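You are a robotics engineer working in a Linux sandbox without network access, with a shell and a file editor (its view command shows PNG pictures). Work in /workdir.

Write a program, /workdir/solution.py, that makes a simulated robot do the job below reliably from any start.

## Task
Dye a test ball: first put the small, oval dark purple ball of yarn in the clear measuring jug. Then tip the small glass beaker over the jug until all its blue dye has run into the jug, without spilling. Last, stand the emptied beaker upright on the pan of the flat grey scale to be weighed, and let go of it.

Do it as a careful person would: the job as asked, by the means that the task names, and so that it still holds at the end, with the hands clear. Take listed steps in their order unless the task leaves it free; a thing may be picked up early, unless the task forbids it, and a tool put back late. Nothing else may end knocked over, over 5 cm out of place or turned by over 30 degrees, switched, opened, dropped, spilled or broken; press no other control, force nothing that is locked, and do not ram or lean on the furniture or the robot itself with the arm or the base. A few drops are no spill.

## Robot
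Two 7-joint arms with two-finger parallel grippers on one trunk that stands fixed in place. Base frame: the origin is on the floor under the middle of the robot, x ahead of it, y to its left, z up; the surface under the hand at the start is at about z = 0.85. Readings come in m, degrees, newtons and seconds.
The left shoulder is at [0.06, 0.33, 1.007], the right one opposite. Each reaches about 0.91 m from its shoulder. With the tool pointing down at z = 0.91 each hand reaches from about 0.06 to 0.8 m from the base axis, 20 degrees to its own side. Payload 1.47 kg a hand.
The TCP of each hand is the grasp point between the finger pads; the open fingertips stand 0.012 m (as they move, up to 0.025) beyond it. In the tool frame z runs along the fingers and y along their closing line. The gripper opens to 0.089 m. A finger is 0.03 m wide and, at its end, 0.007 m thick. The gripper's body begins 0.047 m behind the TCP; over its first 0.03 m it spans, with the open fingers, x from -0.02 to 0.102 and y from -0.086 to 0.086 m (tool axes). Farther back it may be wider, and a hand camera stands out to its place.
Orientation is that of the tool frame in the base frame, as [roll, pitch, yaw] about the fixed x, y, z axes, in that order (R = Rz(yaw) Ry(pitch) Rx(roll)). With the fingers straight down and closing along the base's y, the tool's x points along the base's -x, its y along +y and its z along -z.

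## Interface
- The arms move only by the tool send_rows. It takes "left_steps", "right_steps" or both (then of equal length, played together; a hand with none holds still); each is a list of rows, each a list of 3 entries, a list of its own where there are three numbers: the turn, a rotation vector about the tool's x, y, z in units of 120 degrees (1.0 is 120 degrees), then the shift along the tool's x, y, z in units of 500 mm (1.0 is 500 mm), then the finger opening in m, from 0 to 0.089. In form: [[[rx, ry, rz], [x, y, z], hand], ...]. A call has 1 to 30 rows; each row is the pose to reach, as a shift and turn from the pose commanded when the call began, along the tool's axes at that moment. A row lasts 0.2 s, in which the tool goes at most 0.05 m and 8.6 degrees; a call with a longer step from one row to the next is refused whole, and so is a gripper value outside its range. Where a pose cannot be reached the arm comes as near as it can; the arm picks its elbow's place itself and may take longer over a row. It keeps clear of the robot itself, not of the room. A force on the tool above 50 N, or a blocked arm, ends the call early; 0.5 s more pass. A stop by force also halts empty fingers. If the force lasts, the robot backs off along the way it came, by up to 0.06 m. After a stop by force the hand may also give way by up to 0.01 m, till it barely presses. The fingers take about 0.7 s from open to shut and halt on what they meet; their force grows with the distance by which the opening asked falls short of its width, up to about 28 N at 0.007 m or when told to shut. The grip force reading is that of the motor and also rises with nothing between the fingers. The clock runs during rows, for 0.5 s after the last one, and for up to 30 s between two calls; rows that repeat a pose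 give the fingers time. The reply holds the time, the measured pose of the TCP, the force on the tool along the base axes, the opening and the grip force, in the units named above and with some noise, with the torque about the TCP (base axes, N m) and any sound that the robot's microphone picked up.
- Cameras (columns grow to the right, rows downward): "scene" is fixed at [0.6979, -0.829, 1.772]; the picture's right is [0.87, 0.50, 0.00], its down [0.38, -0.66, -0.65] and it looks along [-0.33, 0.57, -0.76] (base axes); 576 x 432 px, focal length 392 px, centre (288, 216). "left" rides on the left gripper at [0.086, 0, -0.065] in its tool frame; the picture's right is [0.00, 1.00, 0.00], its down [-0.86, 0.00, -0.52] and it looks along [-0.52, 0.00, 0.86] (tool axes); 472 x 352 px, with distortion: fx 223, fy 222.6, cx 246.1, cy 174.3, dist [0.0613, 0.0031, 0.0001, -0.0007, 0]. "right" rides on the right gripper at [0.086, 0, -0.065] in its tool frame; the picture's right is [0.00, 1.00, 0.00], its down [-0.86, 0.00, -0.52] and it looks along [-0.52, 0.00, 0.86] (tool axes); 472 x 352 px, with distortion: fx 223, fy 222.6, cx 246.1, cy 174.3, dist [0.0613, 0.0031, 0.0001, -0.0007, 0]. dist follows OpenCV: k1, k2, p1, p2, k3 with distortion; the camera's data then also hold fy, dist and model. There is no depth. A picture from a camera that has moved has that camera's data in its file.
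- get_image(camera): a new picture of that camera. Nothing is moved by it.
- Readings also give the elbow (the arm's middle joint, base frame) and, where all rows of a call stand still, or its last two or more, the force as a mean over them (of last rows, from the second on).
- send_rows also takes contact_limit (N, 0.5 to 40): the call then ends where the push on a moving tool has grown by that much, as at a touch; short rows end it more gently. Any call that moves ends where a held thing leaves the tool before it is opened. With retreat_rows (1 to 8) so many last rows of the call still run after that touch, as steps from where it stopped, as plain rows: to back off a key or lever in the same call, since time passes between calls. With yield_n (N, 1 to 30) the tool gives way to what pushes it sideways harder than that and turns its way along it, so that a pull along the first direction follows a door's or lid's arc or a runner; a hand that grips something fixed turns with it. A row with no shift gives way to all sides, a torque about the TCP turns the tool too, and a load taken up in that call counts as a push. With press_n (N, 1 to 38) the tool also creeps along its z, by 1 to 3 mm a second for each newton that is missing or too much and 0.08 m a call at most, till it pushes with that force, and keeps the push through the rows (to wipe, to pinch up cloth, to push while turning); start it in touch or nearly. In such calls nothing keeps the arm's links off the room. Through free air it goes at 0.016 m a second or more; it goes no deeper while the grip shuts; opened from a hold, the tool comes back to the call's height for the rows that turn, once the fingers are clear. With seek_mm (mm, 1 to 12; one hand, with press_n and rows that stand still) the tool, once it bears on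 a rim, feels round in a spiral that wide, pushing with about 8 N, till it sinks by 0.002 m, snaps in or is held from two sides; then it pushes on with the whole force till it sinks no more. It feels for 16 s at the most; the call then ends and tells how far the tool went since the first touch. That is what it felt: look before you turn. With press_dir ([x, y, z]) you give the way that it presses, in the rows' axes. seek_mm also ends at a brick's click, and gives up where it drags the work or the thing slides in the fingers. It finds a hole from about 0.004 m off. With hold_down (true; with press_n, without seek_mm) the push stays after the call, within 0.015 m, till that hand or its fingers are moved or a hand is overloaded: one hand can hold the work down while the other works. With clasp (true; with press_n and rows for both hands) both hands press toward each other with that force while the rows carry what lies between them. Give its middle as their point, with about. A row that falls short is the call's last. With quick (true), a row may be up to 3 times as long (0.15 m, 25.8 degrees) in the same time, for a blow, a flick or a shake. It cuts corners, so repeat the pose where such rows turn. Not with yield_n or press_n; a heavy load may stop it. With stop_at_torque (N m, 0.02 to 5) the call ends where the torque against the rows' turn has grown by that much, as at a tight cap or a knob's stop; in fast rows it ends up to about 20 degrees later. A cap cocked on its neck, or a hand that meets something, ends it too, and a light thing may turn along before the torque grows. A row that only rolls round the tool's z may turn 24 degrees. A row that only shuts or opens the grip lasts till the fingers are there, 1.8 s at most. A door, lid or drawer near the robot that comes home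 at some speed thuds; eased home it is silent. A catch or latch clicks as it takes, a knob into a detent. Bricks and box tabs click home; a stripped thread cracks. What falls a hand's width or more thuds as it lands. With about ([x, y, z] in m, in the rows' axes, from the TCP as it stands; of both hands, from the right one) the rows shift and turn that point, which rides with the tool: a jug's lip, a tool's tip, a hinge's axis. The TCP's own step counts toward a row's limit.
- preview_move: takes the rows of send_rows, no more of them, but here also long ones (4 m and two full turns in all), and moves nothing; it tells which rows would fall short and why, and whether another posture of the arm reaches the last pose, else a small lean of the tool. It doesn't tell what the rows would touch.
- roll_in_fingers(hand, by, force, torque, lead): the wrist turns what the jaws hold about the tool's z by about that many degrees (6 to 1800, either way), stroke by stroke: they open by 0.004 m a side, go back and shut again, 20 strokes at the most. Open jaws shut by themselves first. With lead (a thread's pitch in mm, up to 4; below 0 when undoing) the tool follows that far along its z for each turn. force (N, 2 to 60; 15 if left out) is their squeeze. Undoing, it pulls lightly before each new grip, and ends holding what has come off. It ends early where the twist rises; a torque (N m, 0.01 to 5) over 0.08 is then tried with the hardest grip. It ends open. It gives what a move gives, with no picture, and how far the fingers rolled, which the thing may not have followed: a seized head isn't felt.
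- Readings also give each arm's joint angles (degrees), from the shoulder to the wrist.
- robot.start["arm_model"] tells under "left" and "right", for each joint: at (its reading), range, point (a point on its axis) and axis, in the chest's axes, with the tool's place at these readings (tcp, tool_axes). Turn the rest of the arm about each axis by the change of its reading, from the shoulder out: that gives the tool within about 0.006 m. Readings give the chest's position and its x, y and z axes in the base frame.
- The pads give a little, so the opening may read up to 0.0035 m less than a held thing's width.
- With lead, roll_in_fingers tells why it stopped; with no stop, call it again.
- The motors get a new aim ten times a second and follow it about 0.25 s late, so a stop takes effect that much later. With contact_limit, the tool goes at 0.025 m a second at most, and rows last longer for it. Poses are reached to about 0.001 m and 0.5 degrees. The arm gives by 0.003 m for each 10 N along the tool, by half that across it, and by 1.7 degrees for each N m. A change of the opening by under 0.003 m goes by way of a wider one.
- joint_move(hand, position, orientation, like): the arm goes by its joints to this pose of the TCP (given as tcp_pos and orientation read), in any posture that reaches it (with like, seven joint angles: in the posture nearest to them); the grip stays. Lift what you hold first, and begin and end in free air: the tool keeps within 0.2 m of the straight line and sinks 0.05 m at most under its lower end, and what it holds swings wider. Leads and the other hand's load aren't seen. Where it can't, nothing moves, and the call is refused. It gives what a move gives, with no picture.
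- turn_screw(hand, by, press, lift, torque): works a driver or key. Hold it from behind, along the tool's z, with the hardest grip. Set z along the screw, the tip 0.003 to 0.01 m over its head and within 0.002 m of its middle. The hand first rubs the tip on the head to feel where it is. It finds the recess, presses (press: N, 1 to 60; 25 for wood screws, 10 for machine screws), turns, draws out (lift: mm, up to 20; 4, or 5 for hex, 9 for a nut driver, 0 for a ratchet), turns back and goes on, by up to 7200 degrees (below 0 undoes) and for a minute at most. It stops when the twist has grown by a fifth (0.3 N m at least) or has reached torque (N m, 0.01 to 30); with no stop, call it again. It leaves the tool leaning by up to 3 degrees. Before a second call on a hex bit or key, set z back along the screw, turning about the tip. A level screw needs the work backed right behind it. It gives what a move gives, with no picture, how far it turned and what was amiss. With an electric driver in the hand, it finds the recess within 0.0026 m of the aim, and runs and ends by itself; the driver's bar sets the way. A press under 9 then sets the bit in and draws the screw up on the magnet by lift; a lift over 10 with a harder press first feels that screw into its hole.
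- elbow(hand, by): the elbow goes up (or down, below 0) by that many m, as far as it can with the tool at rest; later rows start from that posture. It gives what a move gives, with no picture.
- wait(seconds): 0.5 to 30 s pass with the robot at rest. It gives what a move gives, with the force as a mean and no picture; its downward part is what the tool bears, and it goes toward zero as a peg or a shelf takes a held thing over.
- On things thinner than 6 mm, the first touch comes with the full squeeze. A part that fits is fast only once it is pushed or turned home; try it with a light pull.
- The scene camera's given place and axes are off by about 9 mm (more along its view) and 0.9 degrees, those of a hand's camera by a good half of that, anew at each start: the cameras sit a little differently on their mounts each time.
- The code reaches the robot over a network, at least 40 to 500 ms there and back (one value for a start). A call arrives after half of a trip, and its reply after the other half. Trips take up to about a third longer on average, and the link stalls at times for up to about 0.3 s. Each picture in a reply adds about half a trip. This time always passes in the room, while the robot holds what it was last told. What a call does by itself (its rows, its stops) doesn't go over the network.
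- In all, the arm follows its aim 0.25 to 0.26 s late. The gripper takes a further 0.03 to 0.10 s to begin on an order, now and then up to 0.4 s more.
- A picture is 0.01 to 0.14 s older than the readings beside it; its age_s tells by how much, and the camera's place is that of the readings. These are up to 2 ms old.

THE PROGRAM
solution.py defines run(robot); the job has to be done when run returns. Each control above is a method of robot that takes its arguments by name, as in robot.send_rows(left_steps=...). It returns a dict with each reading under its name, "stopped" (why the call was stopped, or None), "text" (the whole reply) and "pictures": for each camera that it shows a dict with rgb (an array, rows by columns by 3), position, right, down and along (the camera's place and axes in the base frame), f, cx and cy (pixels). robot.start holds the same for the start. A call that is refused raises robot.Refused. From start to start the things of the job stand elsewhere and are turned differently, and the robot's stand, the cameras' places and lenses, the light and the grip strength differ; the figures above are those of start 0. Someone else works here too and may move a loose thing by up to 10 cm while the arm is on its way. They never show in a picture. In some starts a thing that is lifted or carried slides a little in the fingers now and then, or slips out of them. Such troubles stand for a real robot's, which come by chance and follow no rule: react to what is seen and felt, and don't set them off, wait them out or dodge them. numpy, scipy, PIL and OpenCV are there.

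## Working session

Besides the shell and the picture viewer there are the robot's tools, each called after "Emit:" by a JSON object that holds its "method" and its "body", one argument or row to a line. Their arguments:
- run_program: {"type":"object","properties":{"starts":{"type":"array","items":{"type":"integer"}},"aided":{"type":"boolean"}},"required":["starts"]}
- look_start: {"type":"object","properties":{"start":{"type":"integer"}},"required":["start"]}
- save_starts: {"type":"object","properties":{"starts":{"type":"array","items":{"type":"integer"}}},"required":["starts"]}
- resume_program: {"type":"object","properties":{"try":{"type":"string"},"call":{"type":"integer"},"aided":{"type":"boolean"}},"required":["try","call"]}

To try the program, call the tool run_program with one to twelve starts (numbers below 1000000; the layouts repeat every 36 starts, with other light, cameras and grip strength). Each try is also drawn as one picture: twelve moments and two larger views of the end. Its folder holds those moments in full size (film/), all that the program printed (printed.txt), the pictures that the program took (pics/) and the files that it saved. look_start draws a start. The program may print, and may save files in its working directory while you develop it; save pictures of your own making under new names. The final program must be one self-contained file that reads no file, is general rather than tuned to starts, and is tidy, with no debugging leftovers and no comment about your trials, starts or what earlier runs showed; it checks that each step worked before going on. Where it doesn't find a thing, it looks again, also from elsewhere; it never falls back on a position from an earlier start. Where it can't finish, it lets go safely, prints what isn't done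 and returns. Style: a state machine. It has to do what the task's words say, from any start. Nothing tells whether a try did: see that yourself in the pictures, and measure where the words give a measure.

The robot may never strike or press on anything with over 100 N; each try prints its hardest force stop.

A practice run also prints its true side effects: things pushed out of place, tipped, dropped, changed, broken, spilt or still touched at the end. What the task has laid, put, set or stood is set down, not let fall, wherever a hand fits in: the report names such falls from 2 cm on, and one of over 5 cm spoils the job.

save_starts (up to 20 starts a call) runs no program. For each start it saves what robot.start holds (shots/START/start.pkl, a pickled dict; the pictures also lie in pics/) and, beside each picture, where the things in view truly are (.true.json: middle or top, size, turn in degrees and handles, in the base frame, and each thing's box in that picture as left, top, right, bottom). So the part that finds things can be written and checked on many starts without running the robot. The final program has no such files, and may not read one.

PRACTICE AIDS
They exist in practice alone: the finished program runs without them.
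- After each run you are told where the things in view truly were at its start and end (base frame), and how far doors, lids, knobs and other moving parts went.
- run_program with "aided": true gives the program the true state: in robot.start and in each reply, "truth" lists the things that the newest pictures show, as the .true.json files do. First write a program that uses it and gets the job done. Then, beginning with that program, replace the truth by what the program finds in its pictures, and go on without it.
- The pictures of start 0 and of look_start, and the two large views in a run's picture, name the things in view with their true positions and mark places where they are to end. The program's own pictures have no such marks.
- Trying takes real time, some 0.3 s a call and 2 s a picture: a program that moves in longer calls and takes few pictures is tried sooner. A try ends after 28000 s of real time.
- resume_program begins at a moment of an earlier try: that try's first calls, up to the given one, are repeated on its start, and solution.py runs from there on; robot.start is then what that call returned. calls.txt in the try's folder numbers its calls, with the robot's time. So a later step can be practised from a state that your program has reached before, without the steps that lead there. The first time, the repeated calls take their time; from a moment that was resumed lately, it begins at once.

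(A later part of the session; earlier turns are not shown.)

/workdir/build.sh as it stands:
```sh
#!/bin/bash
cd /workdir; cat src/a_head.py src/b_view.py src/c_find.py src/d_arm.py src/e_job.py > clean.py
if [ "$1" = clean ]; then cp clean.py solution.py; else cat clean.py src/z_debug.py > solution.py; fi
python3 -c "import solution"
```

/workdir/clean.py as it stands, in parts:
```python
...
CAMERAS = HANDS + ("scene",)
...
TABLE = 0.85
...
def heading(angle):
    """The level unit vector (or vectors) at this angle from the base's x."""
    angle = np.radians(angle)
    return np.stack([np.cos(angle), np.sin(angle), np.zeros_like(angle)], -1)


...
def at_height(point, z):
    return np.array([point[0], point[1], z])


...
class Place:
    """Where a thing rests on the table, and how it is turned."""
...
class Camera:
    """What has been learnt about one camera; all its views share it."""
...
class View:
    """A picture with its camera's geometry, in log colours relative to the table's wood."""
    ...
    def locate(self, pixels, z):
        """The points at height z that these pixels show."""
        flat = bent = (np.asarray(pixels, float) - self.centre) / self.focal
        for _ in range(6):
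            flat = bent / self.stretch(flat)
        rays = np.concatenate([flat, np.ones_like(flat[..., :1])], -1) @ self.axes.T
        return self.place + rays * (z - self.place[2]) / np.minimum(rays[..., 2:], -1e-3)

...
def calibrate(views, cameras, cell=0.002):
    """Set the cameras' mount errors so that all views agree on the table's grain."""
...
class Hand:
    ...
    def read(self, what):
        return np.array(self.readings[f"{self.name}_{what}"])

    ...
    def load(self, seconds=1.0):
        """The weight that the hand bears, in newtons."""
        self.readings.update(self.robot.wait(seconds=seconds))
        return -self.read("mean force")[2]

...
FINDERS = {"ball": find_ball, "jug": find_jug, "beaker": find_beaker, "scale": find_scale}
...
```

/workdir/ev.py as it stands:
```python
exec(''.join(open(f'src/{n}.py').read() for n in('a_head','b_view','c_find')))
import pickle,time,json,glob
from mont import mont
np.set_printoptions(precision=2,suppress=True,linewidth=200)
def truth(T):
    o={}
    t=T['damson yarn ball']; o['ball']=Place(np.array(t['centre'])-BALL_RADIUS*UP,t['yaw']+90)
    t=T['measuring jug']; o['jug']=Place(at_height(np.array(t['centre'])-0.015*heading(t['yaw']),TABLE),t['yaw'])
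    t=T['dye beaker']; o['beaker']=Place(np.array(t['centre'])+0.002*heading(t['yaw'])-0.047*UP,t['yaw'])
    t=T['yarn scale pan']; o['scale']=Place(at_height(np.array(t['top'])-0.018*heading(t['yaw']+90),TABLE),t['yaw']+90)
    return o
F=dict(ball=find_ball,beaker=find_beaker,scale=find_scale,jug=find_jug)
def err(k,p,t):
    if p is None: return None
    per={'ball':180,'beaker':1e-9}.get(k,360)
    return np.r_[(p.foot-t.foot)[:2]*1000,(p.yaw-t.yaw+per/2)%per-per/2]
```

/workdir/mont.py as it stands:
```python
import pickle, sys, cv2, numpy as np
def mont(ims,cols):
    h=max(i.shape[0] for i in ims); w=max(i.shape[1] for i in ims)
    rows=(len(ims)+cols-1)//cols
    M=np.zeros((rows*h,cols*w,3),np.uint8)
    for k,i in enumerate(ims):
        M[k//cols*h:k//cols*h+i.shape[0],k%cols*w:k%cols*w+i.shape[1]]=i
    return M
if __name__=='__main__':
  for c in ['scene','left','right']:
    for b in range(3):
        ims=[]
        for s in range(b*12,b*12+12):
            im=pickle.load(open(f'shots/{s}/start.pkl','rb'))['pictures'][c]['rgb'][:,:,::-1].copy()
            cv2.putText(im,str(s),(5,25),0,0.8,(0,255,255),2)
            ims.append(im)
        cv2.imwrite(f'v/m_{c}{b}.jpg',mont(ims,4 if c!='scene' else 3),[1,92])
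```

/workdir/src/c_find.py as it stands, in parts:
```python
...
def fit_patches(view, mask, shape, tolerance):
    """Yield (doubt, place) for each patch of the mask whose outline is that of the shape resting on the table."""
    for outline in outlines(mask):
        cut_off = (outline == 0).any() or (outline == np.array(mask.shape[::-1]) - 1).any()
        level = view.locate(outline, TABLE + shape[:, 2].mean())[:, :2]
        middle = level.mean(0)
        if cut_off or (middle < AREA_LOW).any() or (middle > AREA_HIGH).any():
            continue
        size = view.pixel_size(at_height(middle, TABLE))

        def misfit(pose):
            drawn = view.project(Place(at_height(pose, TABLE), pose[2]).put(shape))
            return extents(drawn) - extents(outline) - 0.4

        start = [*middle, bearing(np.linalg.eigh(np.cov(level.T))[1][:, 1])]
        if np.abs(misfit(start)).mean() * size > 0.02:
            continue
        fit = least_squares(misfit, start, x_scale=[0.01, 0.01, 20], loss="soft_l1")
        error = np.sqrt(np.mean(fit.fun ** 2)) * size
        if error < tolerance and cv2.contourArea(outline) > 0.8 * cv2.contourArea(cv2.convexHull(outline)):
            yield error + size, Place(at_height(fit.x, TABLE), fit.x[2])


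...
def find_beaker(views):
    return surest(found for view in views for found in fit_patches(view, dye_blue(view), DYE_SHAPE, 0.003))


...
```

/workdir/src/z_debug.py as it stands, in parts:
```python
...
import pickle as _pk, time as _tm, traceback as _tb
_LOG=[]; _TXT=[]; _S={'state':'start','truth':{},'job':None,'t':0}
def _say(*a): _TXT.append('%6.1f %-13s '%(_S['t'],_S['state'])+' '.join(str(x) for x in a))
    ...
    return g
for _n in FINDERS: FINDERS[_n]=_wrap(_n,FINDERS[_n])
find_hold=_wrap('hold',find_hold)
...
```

View /workdir/runs/008_start8/film.png

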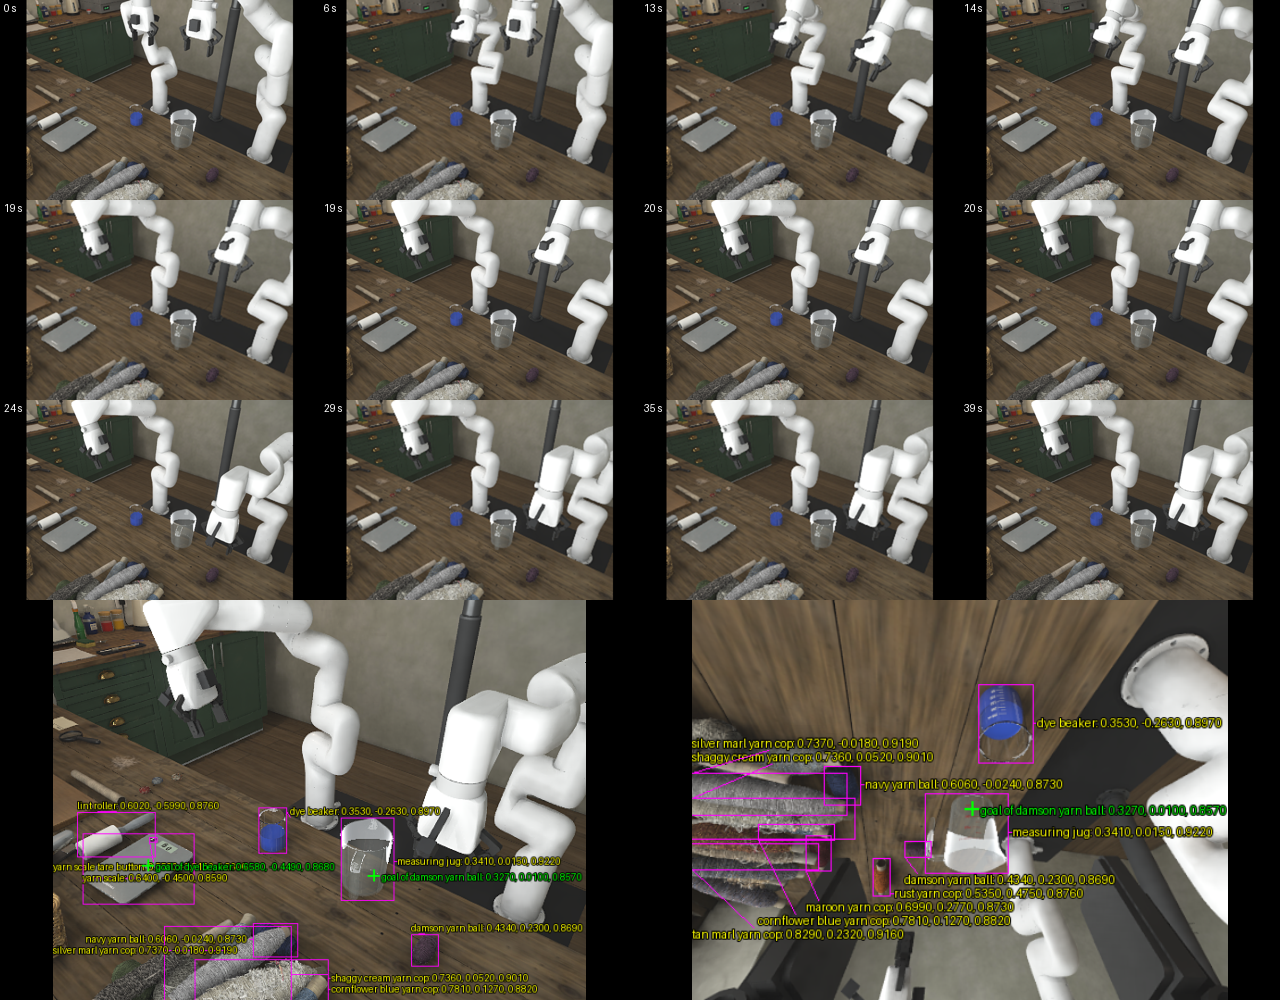

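```bash
cd /workdir; python3 - <<'E'
s=open('src/z_debug.py').read()
s=s.replace('''for _n in FINDERS: FINDERS[_n]=_wrap''','''def _true_jug(views,*a):
    t=_S['truth']['measuring jug']; return Place(at_height(np.array(t['centre'])-0.015*heading(t['yaw']),TABLE),t['yaw'])
if _TRUE_JUG: FINDERS['jug']=_true_jug
for _n in FINDERS: FINDERS[_n]=_wrap''')
s=s.replace("_LOG=[];","_TRUE_JUG=True\n_LOG=[];")
open('src/z_debug.py','w').write(s)
E
./build.sh
cat > sim.py <<'E'
# offline stand-in robot: planning feasibility only
import sys,pickle,json,time,types
import numpy as np
import clean as S
from clean import *
def truthof(s):
    T={}
    for c in ('scene','left','right'):
        for t in json.load(open(f'shots/{s}/pics/000_{c}.true.json'))['things']: T[t['name']]=t
    o={}
    t=T['damson yarn ball']; o['ball']=Place(at_height(t['centre'],TABLE),t['yaw']+90)
    t=T['measuring jug']; o['jug']=Place(at_height(np.array(t['centre'])-0.015*heading(t['yaw']),TABLE),t['yaw'])
    t=T['dye beaker']; o['beaker']=Place(at_height(np.array(t['centre'])+0.002*heading(t['yaw']),TABLE),t['yaw'])
    t=T['yarn scale pan']; o['scale']=Place(at_height(np.array(t['top'])-0.018*heading(t['yaw']+90),TABLE),t['yaw']+90)
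    return o
if __name__=='__main__':
    for s in range(36):
        T=truthof(s); print(s,{k:(np.round(v.foot[:2],2).tolist(),round(v.yaw)) for k,v in T.items()})
E
python3 sim.py
```

```text
0 {'ball': ([0.38, 0.23], 0), 'jug': ([0.28, -0.12], 160), 'beaker': ([0.37, -0.37], -24), 'scale': ([0.59, -0.45], 4)}
1 {'ball': ([0.43, 0.33], 0), 'jug': ([0.41, 0.16], -127), 'beaker': ([0.34, -0.04], -41), 'scale': ([0.64, -0.35], 4)}
2 {'ball': ([0.38, 0.28], 0), 'jug': ([0.33, 0.12], -11), 'beaker': ([0.24, -0.05], -156), 'scale': ([0.59, -0.4], 4)}
3 {'ball': ([0.43, 0.33], 0), 'jug': ([0.35, 0.19], -5), 'beaker': ([0.36, -0.02], -123), 'scale': ([0.64, -0.35], 4)}
4 {'ball': ([0.43, 0.23], 0), 'jug': ([0.28, 0.05], 2), 'beaker': ([0.52, -0.21], -129), 'scale': ([0.64, -0.45], 4)}
5 {'ball': ([0.48, 0.28], 0), 'jug': ([0.36, 0.13], 101), 'beaker': ([0.42, -0.35], 44), 'scale': ([0.69, -0.4], 4)}
6 {'ball': ([0.38, 0.28], 0), 'jug': ([0.27, 0.12], -86), 'beaker': ([0.21, -0.24], 22), 'scale': ([0.59, -0.4], 4)}
7 {'ball': ([0.38, 0.28], 0), 'jug': ([0.44, 0.13], -95), 'beaker': ([0.26, 0.0], 129), 'scale': ([0.59, -0.4], 4)}
8 {'ball': ([0.43, 0.23], 0), 'jug': ([0.33, 0.01], 19), 'beaker': ([0.35, -0.26], 34), 'scale': ([0.64, -0.45], 4)}
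9 {'ball': ([0.43, 0.28], 0), 'jug': ([0.47, -0.02], -93), 'beaker': ([0.28, -0.05], 98), 'scale': ([0.64, -0.4], 4)}
10 {'ball': ([0.38, 0.33], 0), 'jug': ([0.29, 0.12], -112), 'beaker': ([0.39, -0.14], -111), 'scale': ([0.59, -0.35], 4)}
11 {'ball': ([0.43, 0.23], 0), 'jug': ([0.38, -0.01], 52), 'beaker': ([0.48, -0.28], -109), 'scale': ([0.64, -0.45], 4)}
12 {'ball': ([0.48, 0.28], 0), 'jug': ([0.38, 0.03], 55), 'beaker': ([0.6, -0.16], -164), 'scale': ([0.69, -0.4], 4)}
13 {'ball': ([0.43, 0.28], 0), 'jug': ([0.46, -0.07], -92), 'beaker': ([0.3, -0.18], 90), 'scale': ([0.64, -0.4], 4)}
14 {'ball': ([0.43, 0.28], 0), 'jug': ([0.43, 0.01], -47), 'beaker': ([0.33, -0.19], -177), 'scale': ([0.64, -0.4], 4)}
15 {'ball': ([0.43, 0.28], 0), 'jug': ([0.4, 0.1], 99), 'beaker': ([0.54, -0.2], 71), 'scale': ([0.64, -0.4], 4)}
16 {'ball': ([0.48, 0.33], 0), 'jug': ([0.39, 0.07], -152), 'beaker': ([0.5, -0.16], -177), 'scale': ([0.69, -0.35], 4)}
17 {'ball': ([0.38, 0.28], 0), 'jug': ([0.26, -0.02], 90), 'beaker': ([0.5, -0.18], -160), 'scale': ([0.59, -0.4], 4)}
18 {'ball': ([0.48, 0.28], 0), 'jug': ([0.4, 0.1], 27), 'beaker': ([0.39, -0.05], 86), 'scale': ([0.69, -0.4], 4)}
19 {'ball': ([0.43, 0.28], 0), 'jug': ([0.4, 0.06], -9), 'beaker': ([0.56, -0.15], -26), 'scale': ([0.64, -0.4], 4)}
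20 {'ball': ([0.38, 0.28], 0), 'jug': ([0.26, -0.03], -136), 'beaker': ([0.38, -0.29], -63), 'scale': ([0.59, -0.4], 4)}
21 {'ball': ([0.38, 0.28], 0), 'jug': ([0.35, 0.06], 13), 'beaker': ([0.26, -0.23], 136), 'scale': ([0.59, -0.4], 4)}
22 {'ball': ([0.48, 0.28], 0), 'jug': ([0.48, 0.02], -167), 'beaker': ([0.37, -0.31], -20), 'scale': ([0.69, -0.4], 4)}
23 {'ball': ([0.38, 0.33], 0), 'jug': ([0.24, 0.05], 78), 'beaker': ([0.4, -0.23], -89), 'scale': ([0.59, -0.35], 4)}
24 {'ball': ([0.48, 0.28], 0), 'jug': ([0.4, 0.08], -164), 'beaker': ([0.58, -0.19], 6), 'scale': ([0.69, -0.4], 4)}
25 {'ball': ([0.43, 0.23], 0), 'jug': ([0.35, 0.09], 164), 'beaker': ([0.39, -0.22], 46), 'scale': ([0.64, -0.45], 4)}
26 {'ball': ([0.48, 0.33], 0), 'jug': ([0.39, 0.06], -36), 'beaker': ([0.43, -0.32], 119), 'scale': ([0.69, -0.35], 4)}
27 {'ball': ([0.43, 0.23], 0), 'jug': ([0.48, 0.03], 95), 'beaker': ([0.44, -0.14], 69), 'scale': ([0.64, -0.45], 4)}
28 {'ball': ([0.48, 0.28], 0), 'jug': ([0.45, -0.01], 109), 'beaker': ([0.44, -0.34], -154), 'scale': ([0.69, -0.4], 4)}
29 {'ball': ([0.43, 0.23], 0), 'jug': ([0.33, -0.08], -36), 'beaker': ([0.32, -0.37], 134), 'scale': ([0.64, -0.45], 4)}
30 {'ball': ([0.38, 0.33], 0), 'jug': ([0.23, 0.08], 23), 'beaker': ([0.38, -0.33], 94), 'scale': ([0.59, -0.35], 4)}
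31 {'ball': ([0.48, 0.28], 0), 'jug': ([0.48, 0.01], 88), 'beaker': ([0.41, -0.28], 75), 'scale': ([0.69, -0.4], 4)}
32 {'ball': ([0.43, 0.33], 0), 'jug': ([0.33, 0.04], -178), 'beaker': ([0.28, -0.1], 38), 'scale': ([0.64, -0.35], 4)}
33 {'ball': ([0.43, 0.28], 0), 'jug': ([0.33, -0.03], 112), 'beaker': ([0.51, -0.08], -178), 'scale': ([0.64, -0.4], 4)}
34 {'ball': ([0.43, 0.28], 0), 'jug': ([0.48, -0.03], 174), 'beaker': ([0.31, 0.03], -175), 'scale': ([0.64, -0.4], 4)}
35 {'ball': ([0.38, 0.28], 0), 'jug': ([0.29, 0.06], 169), 'beaker': ([0.56, -0.21], 39), 'scale': ([0.59, -0.4], 4)}
```

Emit:
{"method": "run_program", "body": {
  "starts": [0,8,4],
  "aided": true
}}

```text
start 0: the program ran to its end; ended at 89 s after 125 calls; force stops 0; side effects: none; picture: runs/009_start0/film.png
truly, at the start (base frame, m): damson yarn ball middle [0.384, 0.23, 0.869], turned -90.0 degrees; measuring jug middle [0.265, -0.119, 0.922], turned 160.0 degrees; dye beaker middle [0.367, -0.368, 0.897], turned -24.0 degrees; yarn scale pan top [0.608, -0.449, 0.868], turned -86.0 degrees
truly, at the end (base frame, m): damson yarn ball middle [0.28, -0.124, 0.873], turned -154.0 degrees; measuring jug middle [0.265, -0.119, 0.922], turned 160.0 degrees; dye beaker middle [0.367, -0.368, 0.897], turned -24.0 degrees; yarn scale pan top [0.608, -0.449, 0.868], turned -86.0 degrees; yarn scale tare button middle [0.508, -0.511, 0.869], slid to -0.0 (shut 0.0, open 0.002); lint roller middle [0.552, -0.599, 0.876], turned 0.0 degrees; yarn scale middle [0.59, -0.45, 0.859], turned -86.0 degrees; lint roller drum middle [0.608, -0.599, 0.876], turned to -0.0 degrees (shut 0.0, open 360.0); wad of wool waste middle [0.36, -0.765, 0.857], turned -90.0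 degrees; wad of wool waste middle [0.245, -0.755, 0.857], turned 10.0 degrees; wad of wool waste middle [0.3, -0.785, 0.857], turned -40.0 degrees; rust yarn cop middle [0.485, 0.475, 0.876], turned 83.0 degrees; maroon yarn cop middle [0.649, 0.277, 0.873], turned -6.0 degrees; stapler arm middle [0.711, -0.65, 0.891], turned to -0.0 degrees (shut 0.0, open 9.0); stapler middle [0.71, -0.65, 0.866], turned 10.0 degrees
truly, parts that move: yarn scale tare button slides from 0 (shut) to 2 (open) mm: -0 at the start, -0 to -0 on the way, -0 at the end; lint roller drum turns from 0 (shut) to 360 (open) degrees: -0 at the start, -0 to -0 on the way, -0 at the end; stapler arm turns from 0 (shut) to 9 (open) degrees: -0 at the start, -0 to -0 on the way, -0 at the end
reach_beaker: tried 8 times
Not done: the dye poured into the jug, the beaker standing on the scale

start 8: the program ran to its end; ended at 143 s after 181 calls; force stops 0; side effects: none; picture: runs/009_start8/film.png
truly, at the start (base frame, m): damson yarn ball middle [0.434, 0.23, 0.869], turned -90.0 degrees; measuring jug middle [0.341, 0.015, 0.922], turned 19.0 degrees; dye beaker middle [0.353, -0.263, 0.897], turned 34.0 degrees; yarn scale pan top [0.658, -0.449, 0.868], turned -86.0 degrees
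truly, at the end (base frame, m): damson yarn ball middle [0.327, 0.01, 0.873], turned -140.0 degrees; measuring jug middle [0.341, 0.015, 0.922], turned 19.0 degrees; dye beaker middle [0.353, -0.263, 0.897], turned 34.0 degrees; yarn scale pan top [0.658, -0.449, 0.868], turned -86.0 degrees; yarn scale tare button middle [0.558, -0.511, 0.869], slid to -0.0 (shut 0.0, open 0.002); yarn scale middle [0.64, -0.45, 0.859], turned -86.0 degrees; lint roller middle [0.602, -0.599, 0.876], turned 0.0 degrees; rust yarn cop middle [0.535, 0.475, 0.876], turned 83.0 degrees; lint roller drum middle [0.658, -0.599, 0.876], turned to -0.0 degrees (shut 0.0, open 360.0); navy yarn ball middle [0.606, -0.024, 0.873], turned -173.0 degrees; wad of wool waste middle [0.295, -0.755, 0.857], turned 10.0 degrees; maroon yarn cop middle [0.699, 0.277, 0.873], turned -6.0 degrees; wad of wool waste middle [0.41, -0.765, 0.857], turned -90.0 degrees
truly, parts that move: yarn scale tare button slides from 0 (shut) to 2 (open) mm: -0 at the start, -0 to -0 on the way, -0 at the end; lint roller drum turns from 0 (shut) to 360 (open) degrees: -0 at the start, -0 to -0 on the way, -0 at the end
reach_beaker: tried 8 times
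Not done: the dye poured into the jug, the beaker standing on the scale

start 4: the program ran to its end; ended at 217 s after 177 calls; force stops 0; side effects: none; picture: runs/009_start4/film.png
truly, at the start (base frame, m): damson yarn ball middle [0.433, 0.23, 0.869], turned -90.0 degrees; measuring jug middle [0.298, 0.054, 0.922], turned 2.0 degrees; dye beaker middle [0.526, -0.21, 0.897], turned -129.0 degrees; yarn scale pan top [0.658, -0.449, 0.868], turned -86.0 degrees
truly, at the end (base frame, m): damson yarn ball middle [0.284, 0.055, 0.873], turned -142.0 degrees; measuring jug middle [0.298, 0.054, 0.922], turned 2.0 degrees; dye beaker middle [0.526, -0.21, 0.897], turned -129.0 degrees; yarn scale pan top [0.658, -0.449, 0.868], turned -86.0 degrees; yarn scale middle [0.64, -0.45, 0.859], turned -86.0 degrees; yarn scale tare button middle [0.558, -0.511, 0.869], slid to -0.0 (shut 0.0, open 0.002); navy yarn ball middle [0.606, -0.024, 0.873], turned -173.0 degrees; denim heather yarn cop middle [0.705, -0.065, 0.875], turned -70.0 degrees; lint roller middle [0.602, -0.599, 0.876], turned 0.0 degrees; silver marl yarn cop middle [0.737, -0.018, 0.919], turned 83.0 degrees; lint roller drum middle [0.658, -0.599, 0.876], turned to -0.0 degrees (shut 0.0, open 360.0); black and white yarn ball middle [0.801, -0.088, 0.88], turned 111.0 degrees; charcoal marl yarn cop middle [0.806, -0.11, 0.925], turned 80.0 degrees; moss yarn ball middle [0.844, -0.156, 0.879], turned -172.0 degrees; shaggy cream yarn cop middle [0.736, 0.052, 0.901], turned 66.0 degrees
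truly, parts that move: yarn scale tare button slides from 0 (shut) to 2 (open) mm: -0 at the start, -0 to -0 on the way, -0 at the end; lint roller drum turns from 0 (shut) to 360 (open) degrees: -0 at the start, -0 to -0 on the way, -0 at the end
reach_beaker: tried 8 times
Not done: the dye poured into the jug, the beaker standing on the scale
```

```bash
cd /workdir; cat runs/009_start8/log.txt | cut -c1-160 | sed -n 9,75p
cat > lg.py <<'E'
import pickle,cv2,numpy as np,sys
from mont import mont
def load(run):
    L=pickle.load(open(f'runs/{run}/log.pkl','rb'))
    for d in L['pics']: d['rgb']=cv2.imdecode(d['png'],1)
    return L
if __name__=='__main__':
    L=load(sys.argv[1]); idx=[int(a) for a in sys.argv[2].split(',')]; ims=[]
    sc=float(sys.argv[3]) if len(sys.argv)>3 else 1
    for i in idx:
        d=L['pics'][i]; im=cv2.resize(d['rgb'][:,:,::-1],None,fx=sc,fy=sc,interpolation=cv2.INTER_CUBIC).copy(); cv2.putText(im,f"{i} {d['cam']} {d['tag']}",(5,15),0,0.5,(0,255,255),1); ims.append(im)
    cv2.imwrite('v/o.png',mont(ims,min(len(ims),3 if sc<=1 else 2)))
E
```

```text
  13.8 reach_ball    choose to watch the jug [75.0, 0.4] strain 0.00 0.0s
  19.0 reach_ball    right 16 [0.4308, -0.3762, 1.195] [-14, -8, -5, 88, 17, 110, 61] F [-0.1, -0.2, 0.8] w 0.0888 0.1
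  19.0 reach_ball    find ball pic 7 ([0.4322, 0.2311, 0.85], -180, []) 0.0s
  19.0 reach_ball    find jug pic 10 ([0.3268, 0.0101, 0.85], 19, []) 0.0s
  19.0 reach_ball    choose to the ball [179.95, 90.0] strain 0.00 0.0s
  22.2 reach_ball    left 11 [0.4317, 0.2316, 1.0353] [11, -18, 4, 124, 1, 74, 14] F [0.4, -0.5, 1.0] w 0.0703 0.1
  22.2 reach_ball    find ball pic 11 ([0.4334, 0.2316, 0.85], -180, []) 0.0s
  22.2 grasp_ball    find jug pic 14 ([0.3268, 0.0101, 0.85], 19, []) 0.0s
  26.8 grasp_ball    left 5 [0.4325, 0.2314, 0.9402] [11, -14, 4, 137, 1, 58, 14] F [-0.1, -0.2, 0.0] w 0.0703 0.1
  26.8 grasp_ball    find ball pic 15 ([0.4333, 0.2315, 0.85], -181, []) 0.0s
  29.6 grasp_ball    left 4 [0.4329, 0.231, 0.8861] [10, -10, 4, 142, 1, 48, 14] F [-1.1, 0.4, 0.4] w 0.0703 0.1
  29.6 grasp_ball    find ball pic 16 ([0.4335, 0.2321, 0.85], -182, []) 0.0s
  31.6 grasp_ball    left 2 [0.4333, 0.2306, 0.8862] [10, -10, 4, 142, 1, 48, 14] F [0.0, -0.3, -0.6] w 0.0247 24.0
  34.5 grasp_ball    left 12 [0.4322, 0.2312, 1.1046] [10, -18, 4, 112, 1, 85, 14] F [0.7, 0.0, 0.2] w 0.0247 24.6
  34.5 carry_ball    find jug pic 19 ([0.3268, 0.0101, 0.85], 19, []) 0.0s
  34.5 carry_ball    choose to the jug [180.0, 90.0] strain 1.69 0.1s
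  38.3 carry_ball    left 14 [0.3261, 0.0099, 1.1054] [27, -13, 20, 107, 5, 85, -4] F [-0.4, -0.5, -0.8] w 0.0247 24.5
  38.3 carry_ball    find jug pic 22 ([0.3268, 0.0101, 0.85], 19, []) 0.0s
  40.0 lower_ball    left 5 [0.326, 0.0104, 1.0503] [28, -13, 20, 116, 5, 76, -4] F [-0.2, -0.1, -0.5] w 0.0247 24.9
  40.0 lower_ball    find jug pic 25 ([0.3268, 0.0101, 0.85], 19, []) 0.0s
  43.9 lower_ball    left 4 [0.3263, 0.0103, 0.9737] [28, -11, 21, 127, 4, 63, -3] F [0.2, -0.5, -0.3] w 0.0247 24.3
  45.2 lower_ball    left 2 [0.3263, 0.0103, 0.9737] [28, -11, 21, 127, 4, 63, -3] F [0.4, -0.3, -0.3] w 0.049 0.0
  47.6 lower_ball    left 9 [0.3272, 0.0104, 1.1052] [27, -13, 20, 107, 4, 85, -4] F [-0.6, 0.8, -0.1] w 0.049 0.0
  48.9 check_ball    left 2 [0.3271, 0.0104, 1.1052] [27, -13, 20, 107, 4, 85, -4] F [0.1, 0.4, -0.5] w 0.089 0.0
  48.9 check_ball    choose to the jug [180.0, 90.0] strain 1.69 0.1s
  48.9 reach_beaker  choose to watch the jug [75.0, 0.4] strain 0.00 0.0s
  53.9 reach_beaker  left 21 [0.4301, 0.3973, 1.1949] [-9, -6, -12, 86, 16, 111, 59] F [0.2, 0.6, -0.6] w 0.089 0.2
  53.9 reach_beaker  find beaker pic 29 ([0.357, -0.2621, 0.85], 128, []) 0.0s
  53.9 reach_beaker  find jug pic 32 ([0.3268, 0.0101, 0.85], 19, []) 0.0s
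  53.9 reach_beaker  choose to the beaker [97.88, 40.0] strain 0.00 0.0s
  57.6 reach_beaker  right 13 [0.3674, -0.3376, 0.9818] [-18, -11, -12, 134, 36, 92, 43] F [0.7, 0.6, 0.9] w 0.0888 0.0
  57.6 reach_beaker  find beaker pic 33 ([0.3583, -0.2646, 0.85], 102, []) 0.0s
  57.6 grasp_beaker  find jug pic 35 ([0.3268, 0.0101, 0.85], 19, []) 0.0s
  60.1 grasp_beaker  right 4 [0.3637, -0.3069, 0.9527] [-16, -12, -10, 140, 38, 86, 42] F [0.2, -0.2, -0.4] w 0.0888 0.0
  60.1 grasp_beaker  find beaker pic 36 ([0.3586, -0.2633, 0.85], 91, []) 0.0s
  62.8 grasp_beaker  right 4 [0.3589, -0.2669, 0.9209] [-13, -13, -6, 147, 43, 78, 42] F [0.0, -0.3, -0.2] w 0.0888 0.1
  62.8 grasp_beaker  find beaker pic 37 None 0.0s
  64.8 grasp_beaker  right 7 [0.3668, -0.3381, 0.9818] [-18, -12, -12, 134, 35, 92, 43] F [-0.8, 0.6, -1.2] w 0.0888 0.0
  64.8 reach_beaker  choose to watch the jug [75.0, 0.4] strain 0.00 0.0s
  64.8 reach_beaker  find beaker pic 40 ([0.3587, -0.2633, 0.85], 131, []) 0.0s
  64.8 reach_beaker  find jug pic 43 ([0.3268, 0.0101, 0.85], 19, []) 0.0s
  64.8 reach_beaker  choose to the beaker [97.59, 40.0] strain 0.00 0.0s
  68.9 reach_beaker  right 15 [0.3683, -0.3391, 0.9819] [-18, -12, -13, 134, 36, 92, 43] F [-0.5, 0.1, 0.4] w 0.0888 0.1
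  68.9 reach_beaker  find beaker pic 44 ([0.3585, -0.2632, 0.85], 111, []) 0.0s
  68.9 grasp_beaker  find jug pic 46 ([0.3268, 0.0101, 0.85], 19, []) 0.0s
  71.5 grasp_beaker  right 4 [0.3638, -0.3051, 0.9533] [-16, -13, -10, 141, 39, 85, 43] F [-0.2, 0.1, -0.8] w 0.0888 0.1
  71.5 grasp_beaker  find beaker pic 47 ([0.3586, -0.2635, 0.85], 92, []) 0.0s
  74.1 grasp_beaker  right 4 [0.3593, -0.2668, 0.9213] [-13, -13, -6, 147, 43, 78, 42] F [-0.3, 0.7, -0.4] w 0.0888 0.0
  74.1 grasp_beaker  find beaker pic 48 None 0.0s
  76.1 grasp_beaker  right 7 [0.368, -0.3395, 0.9817] [-17, -12, -13, 134, 36, 91, 43] F [0.2, -0.3, 0.2] w 0.0888 0.1
  76.1 reach_beaker  choose to watch the jug [75.0, 0.4] strain 0.00 0.0s
  76.1 reach_beaker  find beaker pic 51 ([0.3586, -0.2635, 0.85], 101, []) 0.0s
  76.1 reach_beaker  find jug pic 54 ([0.3268, 0.0101, 0.85], 19, []) 0.0s
  76.1 reach_beaker  choose to the beaker [97.55, 40.0] strain 0.00 0.0s
  79.6 reach_beaker  right 12 [0.3682, -0.3397, 0.9812] [-17, -11, -13, 134, 36, 91, 43] F [0.5, 0.7, 0.1] w 0.0888 0.0
  79.6 reach_beaker  find beaker pic 55 ([0.3584, -0.2638, 0.85], 81, []) 0.0s
  79.6 grasp_beaker  find jug pic 57 ([0.3268, 0.0101, 0.85], 19, []) 0.0s
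  82.2 grasp_beaker  right 4 [0.3643, -0.3054, 0.9529] [-15, -13, -10, 141, 38, 85, 43] F [-0.4, 0.0, -0.6] w 0.0888 0.0
  82.2 grasp_beaker  find beaker pic 58 ([0.3585, -0.2639, 0.85], 102, []) 0.0s
  84.8 grasp_beaker  right 4 [0.359, -0.2681, 0.9206] [-12, -13, -7, 147, 43, 78, 42] F [0.1, 0.1, 0.1] w 0.0888 0.0
  84.8 grasp_beaker  find beaker pic 59 None 0.0s
  86.9 grasp_beaker  right 7 [0.3689, -0.3409, 0.9818] [-17, -11, -13, 134, 36, 91, 43] F [-0.5, -0.1, -0.1] w 0.0888 0.0
  86.9 reach_beaker  choose to watch the jug [75.0, 0.4] strain 0.00 0.0s
  86.9 reach_beaker  find beaker pic 62 ([0.3586, -0.263, 0.85], 91, []) 0.0s
  86.9 reach_beaker  find jug pic 65 ([0.3268, 0.0101, 0.85], 19, []) 0.0s
  86.9 reach_beaker  choose to the beaker [97.65, 40.0] strain 0.00 0.0s
  91.0 reach_beaker  right 15 [0.3685, -0.3383, 0.9818] [-17, -12, -13, 134, 36, 91, 43] F [-0.7, 0.3, 0.6] w 0.0888 0.2
```

```bash
cd /workdir; python3 lg.py 009_start8 33,36,37,27,9,26,21,20,22
```

```text
(no output)
```

View /workdir/v/o.png

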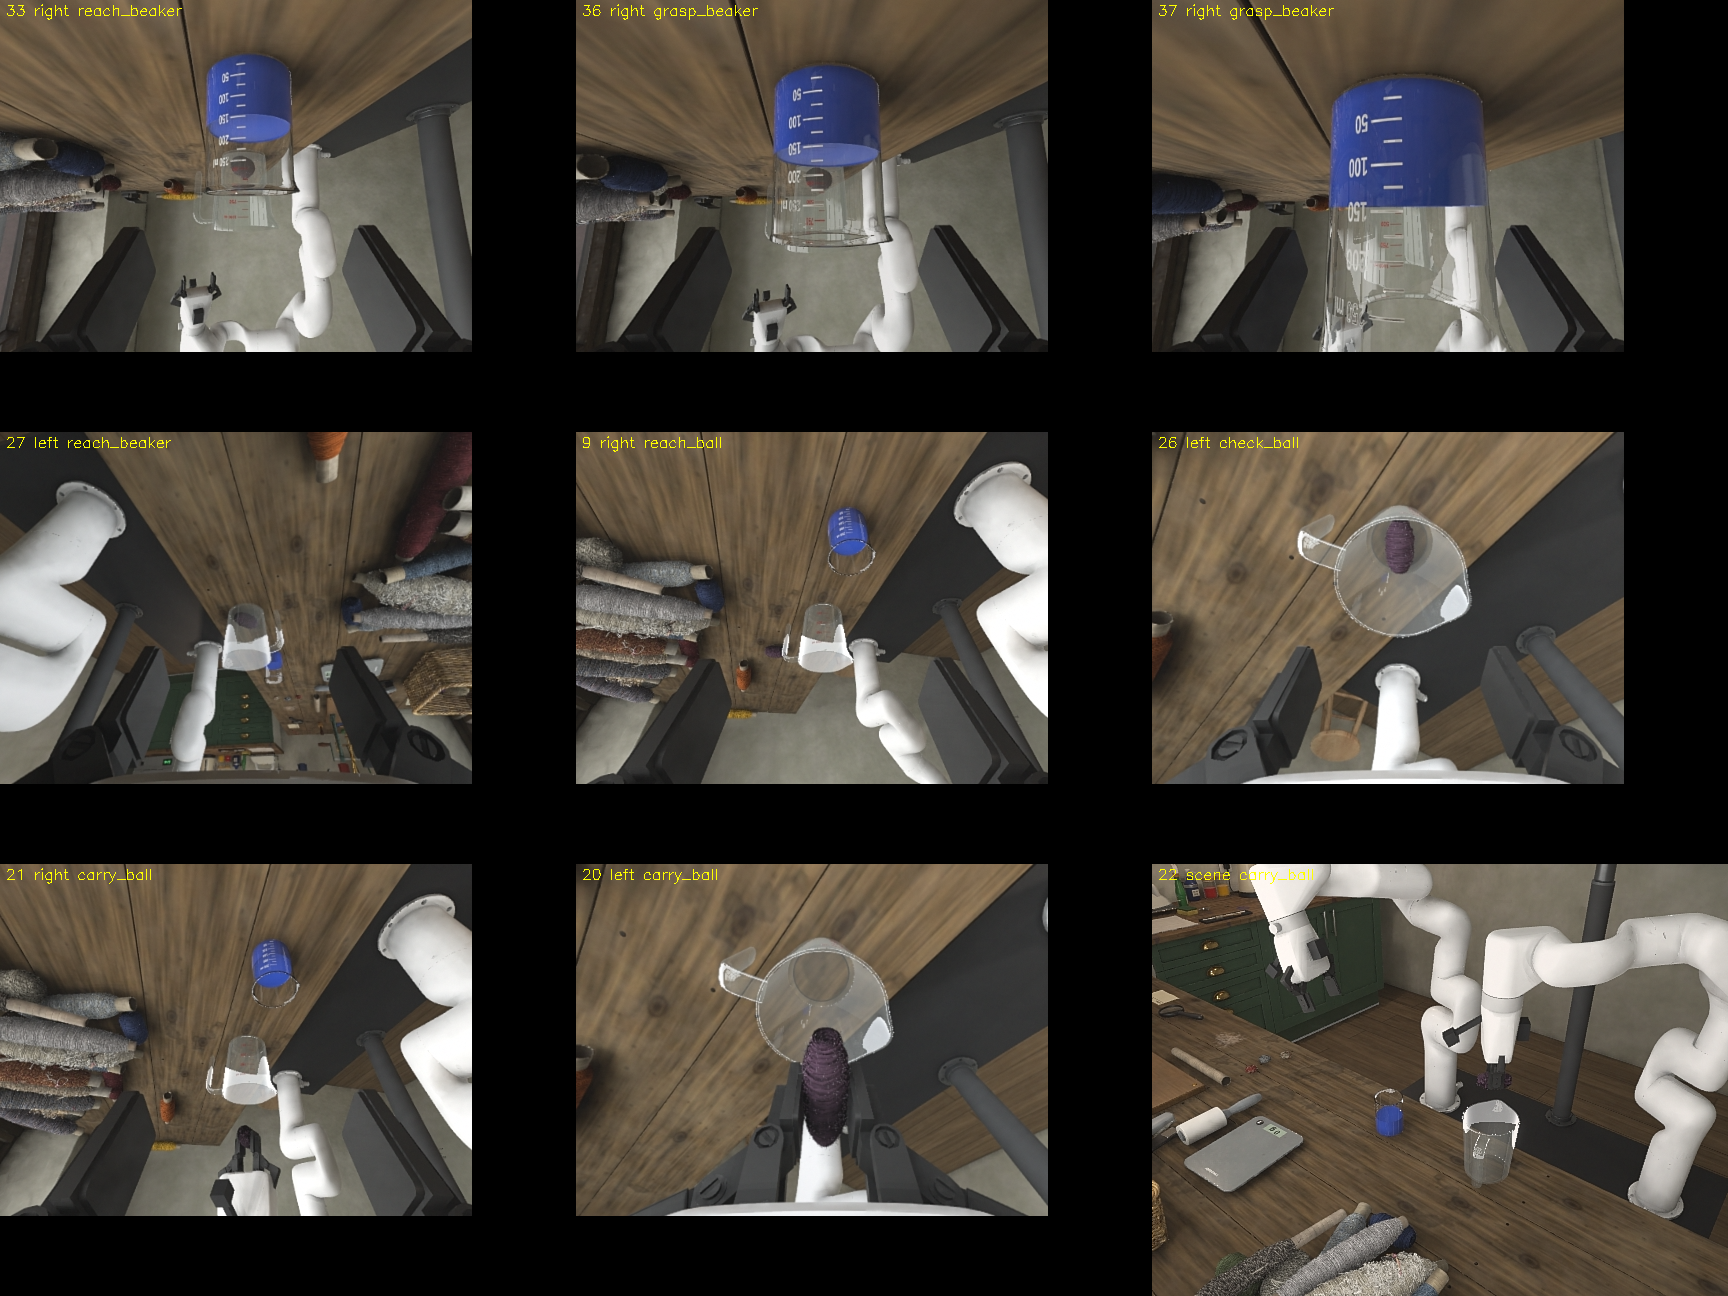

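```bash
cd /workdir; python3 - <<'E'
s=open('src/c_find.py').read()
s=s.replace("        middle = level.mean(0)\n","        middle = view.locate(outline.mean(0), TABLE + shape[:, 2].mean())[:2]\n")
open('src/c_find.py','w').write(s)
E
cat > t6.py <<'E'
exec(open('ev.py').read())
from lg import load
for r in sys.argv[1:] if (sys:=__import__('sys')) else []:
    L=load(r); P=L['pics']; T=truth(P[2]['truth'])
    ib=[i for i,d in enumerate(P) if d['tag']=='reach_ball' and d['cam']=='left'][-1]
    ig=[i for i,d in enumerate(P) if d['tag']=='grasp_beaker' and d['cam']=='right'][:2]
    ir=[i for i,d in enumerate(P[:ig[0]]) if d['tag']=='reach_beaker' and d['cam']=='right'][-1]
    for extra in ([],[ib,ir]):
        C={c:Camera() for c in CAMERAS}
        V=[View(C[d['cam']],d) for d in P[:ig[1]+1]]
        t=time.time(); res=calibrate([V[i] for i in [0,1,3,4,5]+extra],list(C.values())); t=time.time()-t
        print(r,extra,len(res.fun)//2,'%.1fs'%t,C['right'].mount*[1e3,1e3,1e3,1,1,1],C['left'].mount*[1e3,1e3,1e3,1,1,1])
        print('   ',[err('beaker',find_beaker([V[i]]),T['beaker']) for i in [4,5,ir]+ig])
E
python3 t6.py 009_start8 009_start0 009_start4
```

```text
009_start8 [] 387 1.3s [-2.79  0.2   5.83 -0.1   0.17  0.23] [ -4.36   2.75 -12.83   0.07   0.38  -0.27]
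    [array([-0.19, -1.35,  0.  ]), array([ 1.41, -0.23, -0.  ]), array([ 3.62, -2.74,  0.  ]), array([ 3.91, -1.46,  0.  ]), array([ 4.11, -1.84,  0.  ])]
009_start8 [11, 33] 688 3.8s [-1.29  0.78  6.89 -0.    0.05  0.44] [ -3.87   2.68 -12.76   0.07   0.34  -0.17]
    [array([ 0.07, -1.43, -0.  ]), array([0.99, 0.16, 0.  ]), array([ 2.12, -1.75, -0.  ]), array([ 2.36, -0.36, -0.  ]), array([ 2.62, -0.65,  0.  ])]Traceback (most recent call last):
  File "/workdir/t6.py", line 7, in <module>
    ir=[i for i,d in enumerate(P[:ig[0]]) if d['tag']=='reach_beaker' and d['cam']=='right'][-1]
                                  ~~^^^
IndexError: list index out of range
```

```bash
cd /workdir; grep -E "beaker" runs/009_start0/log.txt | cut -c1-150 | head -12; grep -E "beaker" runs/009_start4/log.txt | cut -c1-150 | head -14; python3 lg.py 009_start0 33,27,28,29,3,4
```

```text
  14.1 survey        find beaker pic 5 ([0.3705, -0.3663, 0.85], 123, []) 0.0s
  51.0 reach_beaker  choose to watch the jug [75.0, 0.4] strain 0.00 0.0s
  56.5 reach_beaker  left 23 [0.3831, 0.2627, 1.1945] [-23, -22, 14, 101, 24, 108, 71] F [0.6, 0.6, -0.8] w 0.0888 0.2
  56.5 reach_beaker  find beaker pic 29 ([0.3699, -0.3669, 0.85], 95, []) 0.0s
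  56.5 reach_beaker  find jug pic 32 ([0.2791, -0.1241, 0.85], 160, []) 0.0s
  56.5 reach_beaker  choose to the beaker [78.23, 40.0] strain 0.00 0.0s
  60.6 reach_beaker  right 14 [0.3535, -0.4409, 0.9811] [-40, -10, -9, 133, 36, 92, 43] F [0.5, -0.2, 0.2] w 0.0889 0.1
  60.6 reach_beaker  find beaker pic 33 None 0.0s
  60.6 reach_beaker  choose to watch the jug [75.0, 0.4] strain 0.00 0.0s
  60.6 reach_beaker  find beaker pic 36 ([0.3703, -0.3659, 0.85], 143, []) 0.0s
  60.6 reach_beaker  find jug pic 39 ([0.2791, -0.1241, 0.85], 160, []) 0.0s
  60.6 reach_beaker  choose to the beaker [78.42, 40.0] strain 0.00 0.0s
  15.0 survey        find beaker pic 5 ([0.5262, -0.2095, 0.85], 134, []) 0.0s
  64.9 reach_beaker  choose to watch the jug [75.0, 0.4] strain 0.00 0.0s
  71.3 reach_beaker  left 21 [0.3871, 0.4404, 1.1955] [-33, -10, 2, 89, 16, 115, 49] F [0.0, 0.6, -0.3] w 0.0887 0.1
  71.3 reach_beaker  find beaker pic 29 ([0.5261, -0.2072, 0.85], 65, []) 0.0s
  71.3 reach_beaker  find jug pic 32 ([0.283, 0.0535, 0.85], 2, []) 0.0s
  71.3 reach_beaker  choose to the beaker [114.77, 40.0] strain 0.04 0.1s
  78.7 reach_beaker  right 14 [0.5594, -0.2768, 0.9822] [-14, 27, 2, 86, 38, 100, 48] F [-0.3, 0.0, 0.1] w 0.0892 0.0
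  78.7 reach_beaker  find beaker pic 33 ([0.5267, -0.2077, 0.85], 120, []) 0.0s
  78.7 grasp_beaker  find jug pic 35 ([0.283, 0.0535, 0.85], 2, []) 0.0s
  82.9 grasp_beaker  right 4 [0.5445, -0.2456, 0.9534] [-12, 24, 3, 95, 39, 93, 47] F [0.1, -0.2, 0.4] w 0.0892 0.1
  82.9 grasp_beaker  find beaker pic 36 ([0.5269, -0.2083, 0.85], 121, []) 0.0s
  86.3 grasp_beaker  right 4 [0.5271, -0.2121, 0.921] [-9, 23, 4, 103, 40, 86, 46] F [-0.6, 0.3, 0.4] w 0.0892 0.1
  86.3 grasp_beaker  find beaker pic 37 None 0.0s
  89.1 grasp_beaker  right 7 [0.5585, -0.2773, 0.9826] [-14, 27, 2, 86, 38, 100, 48] F [-0.3, 0.5, 0.7] w 0.0892 0.1
```

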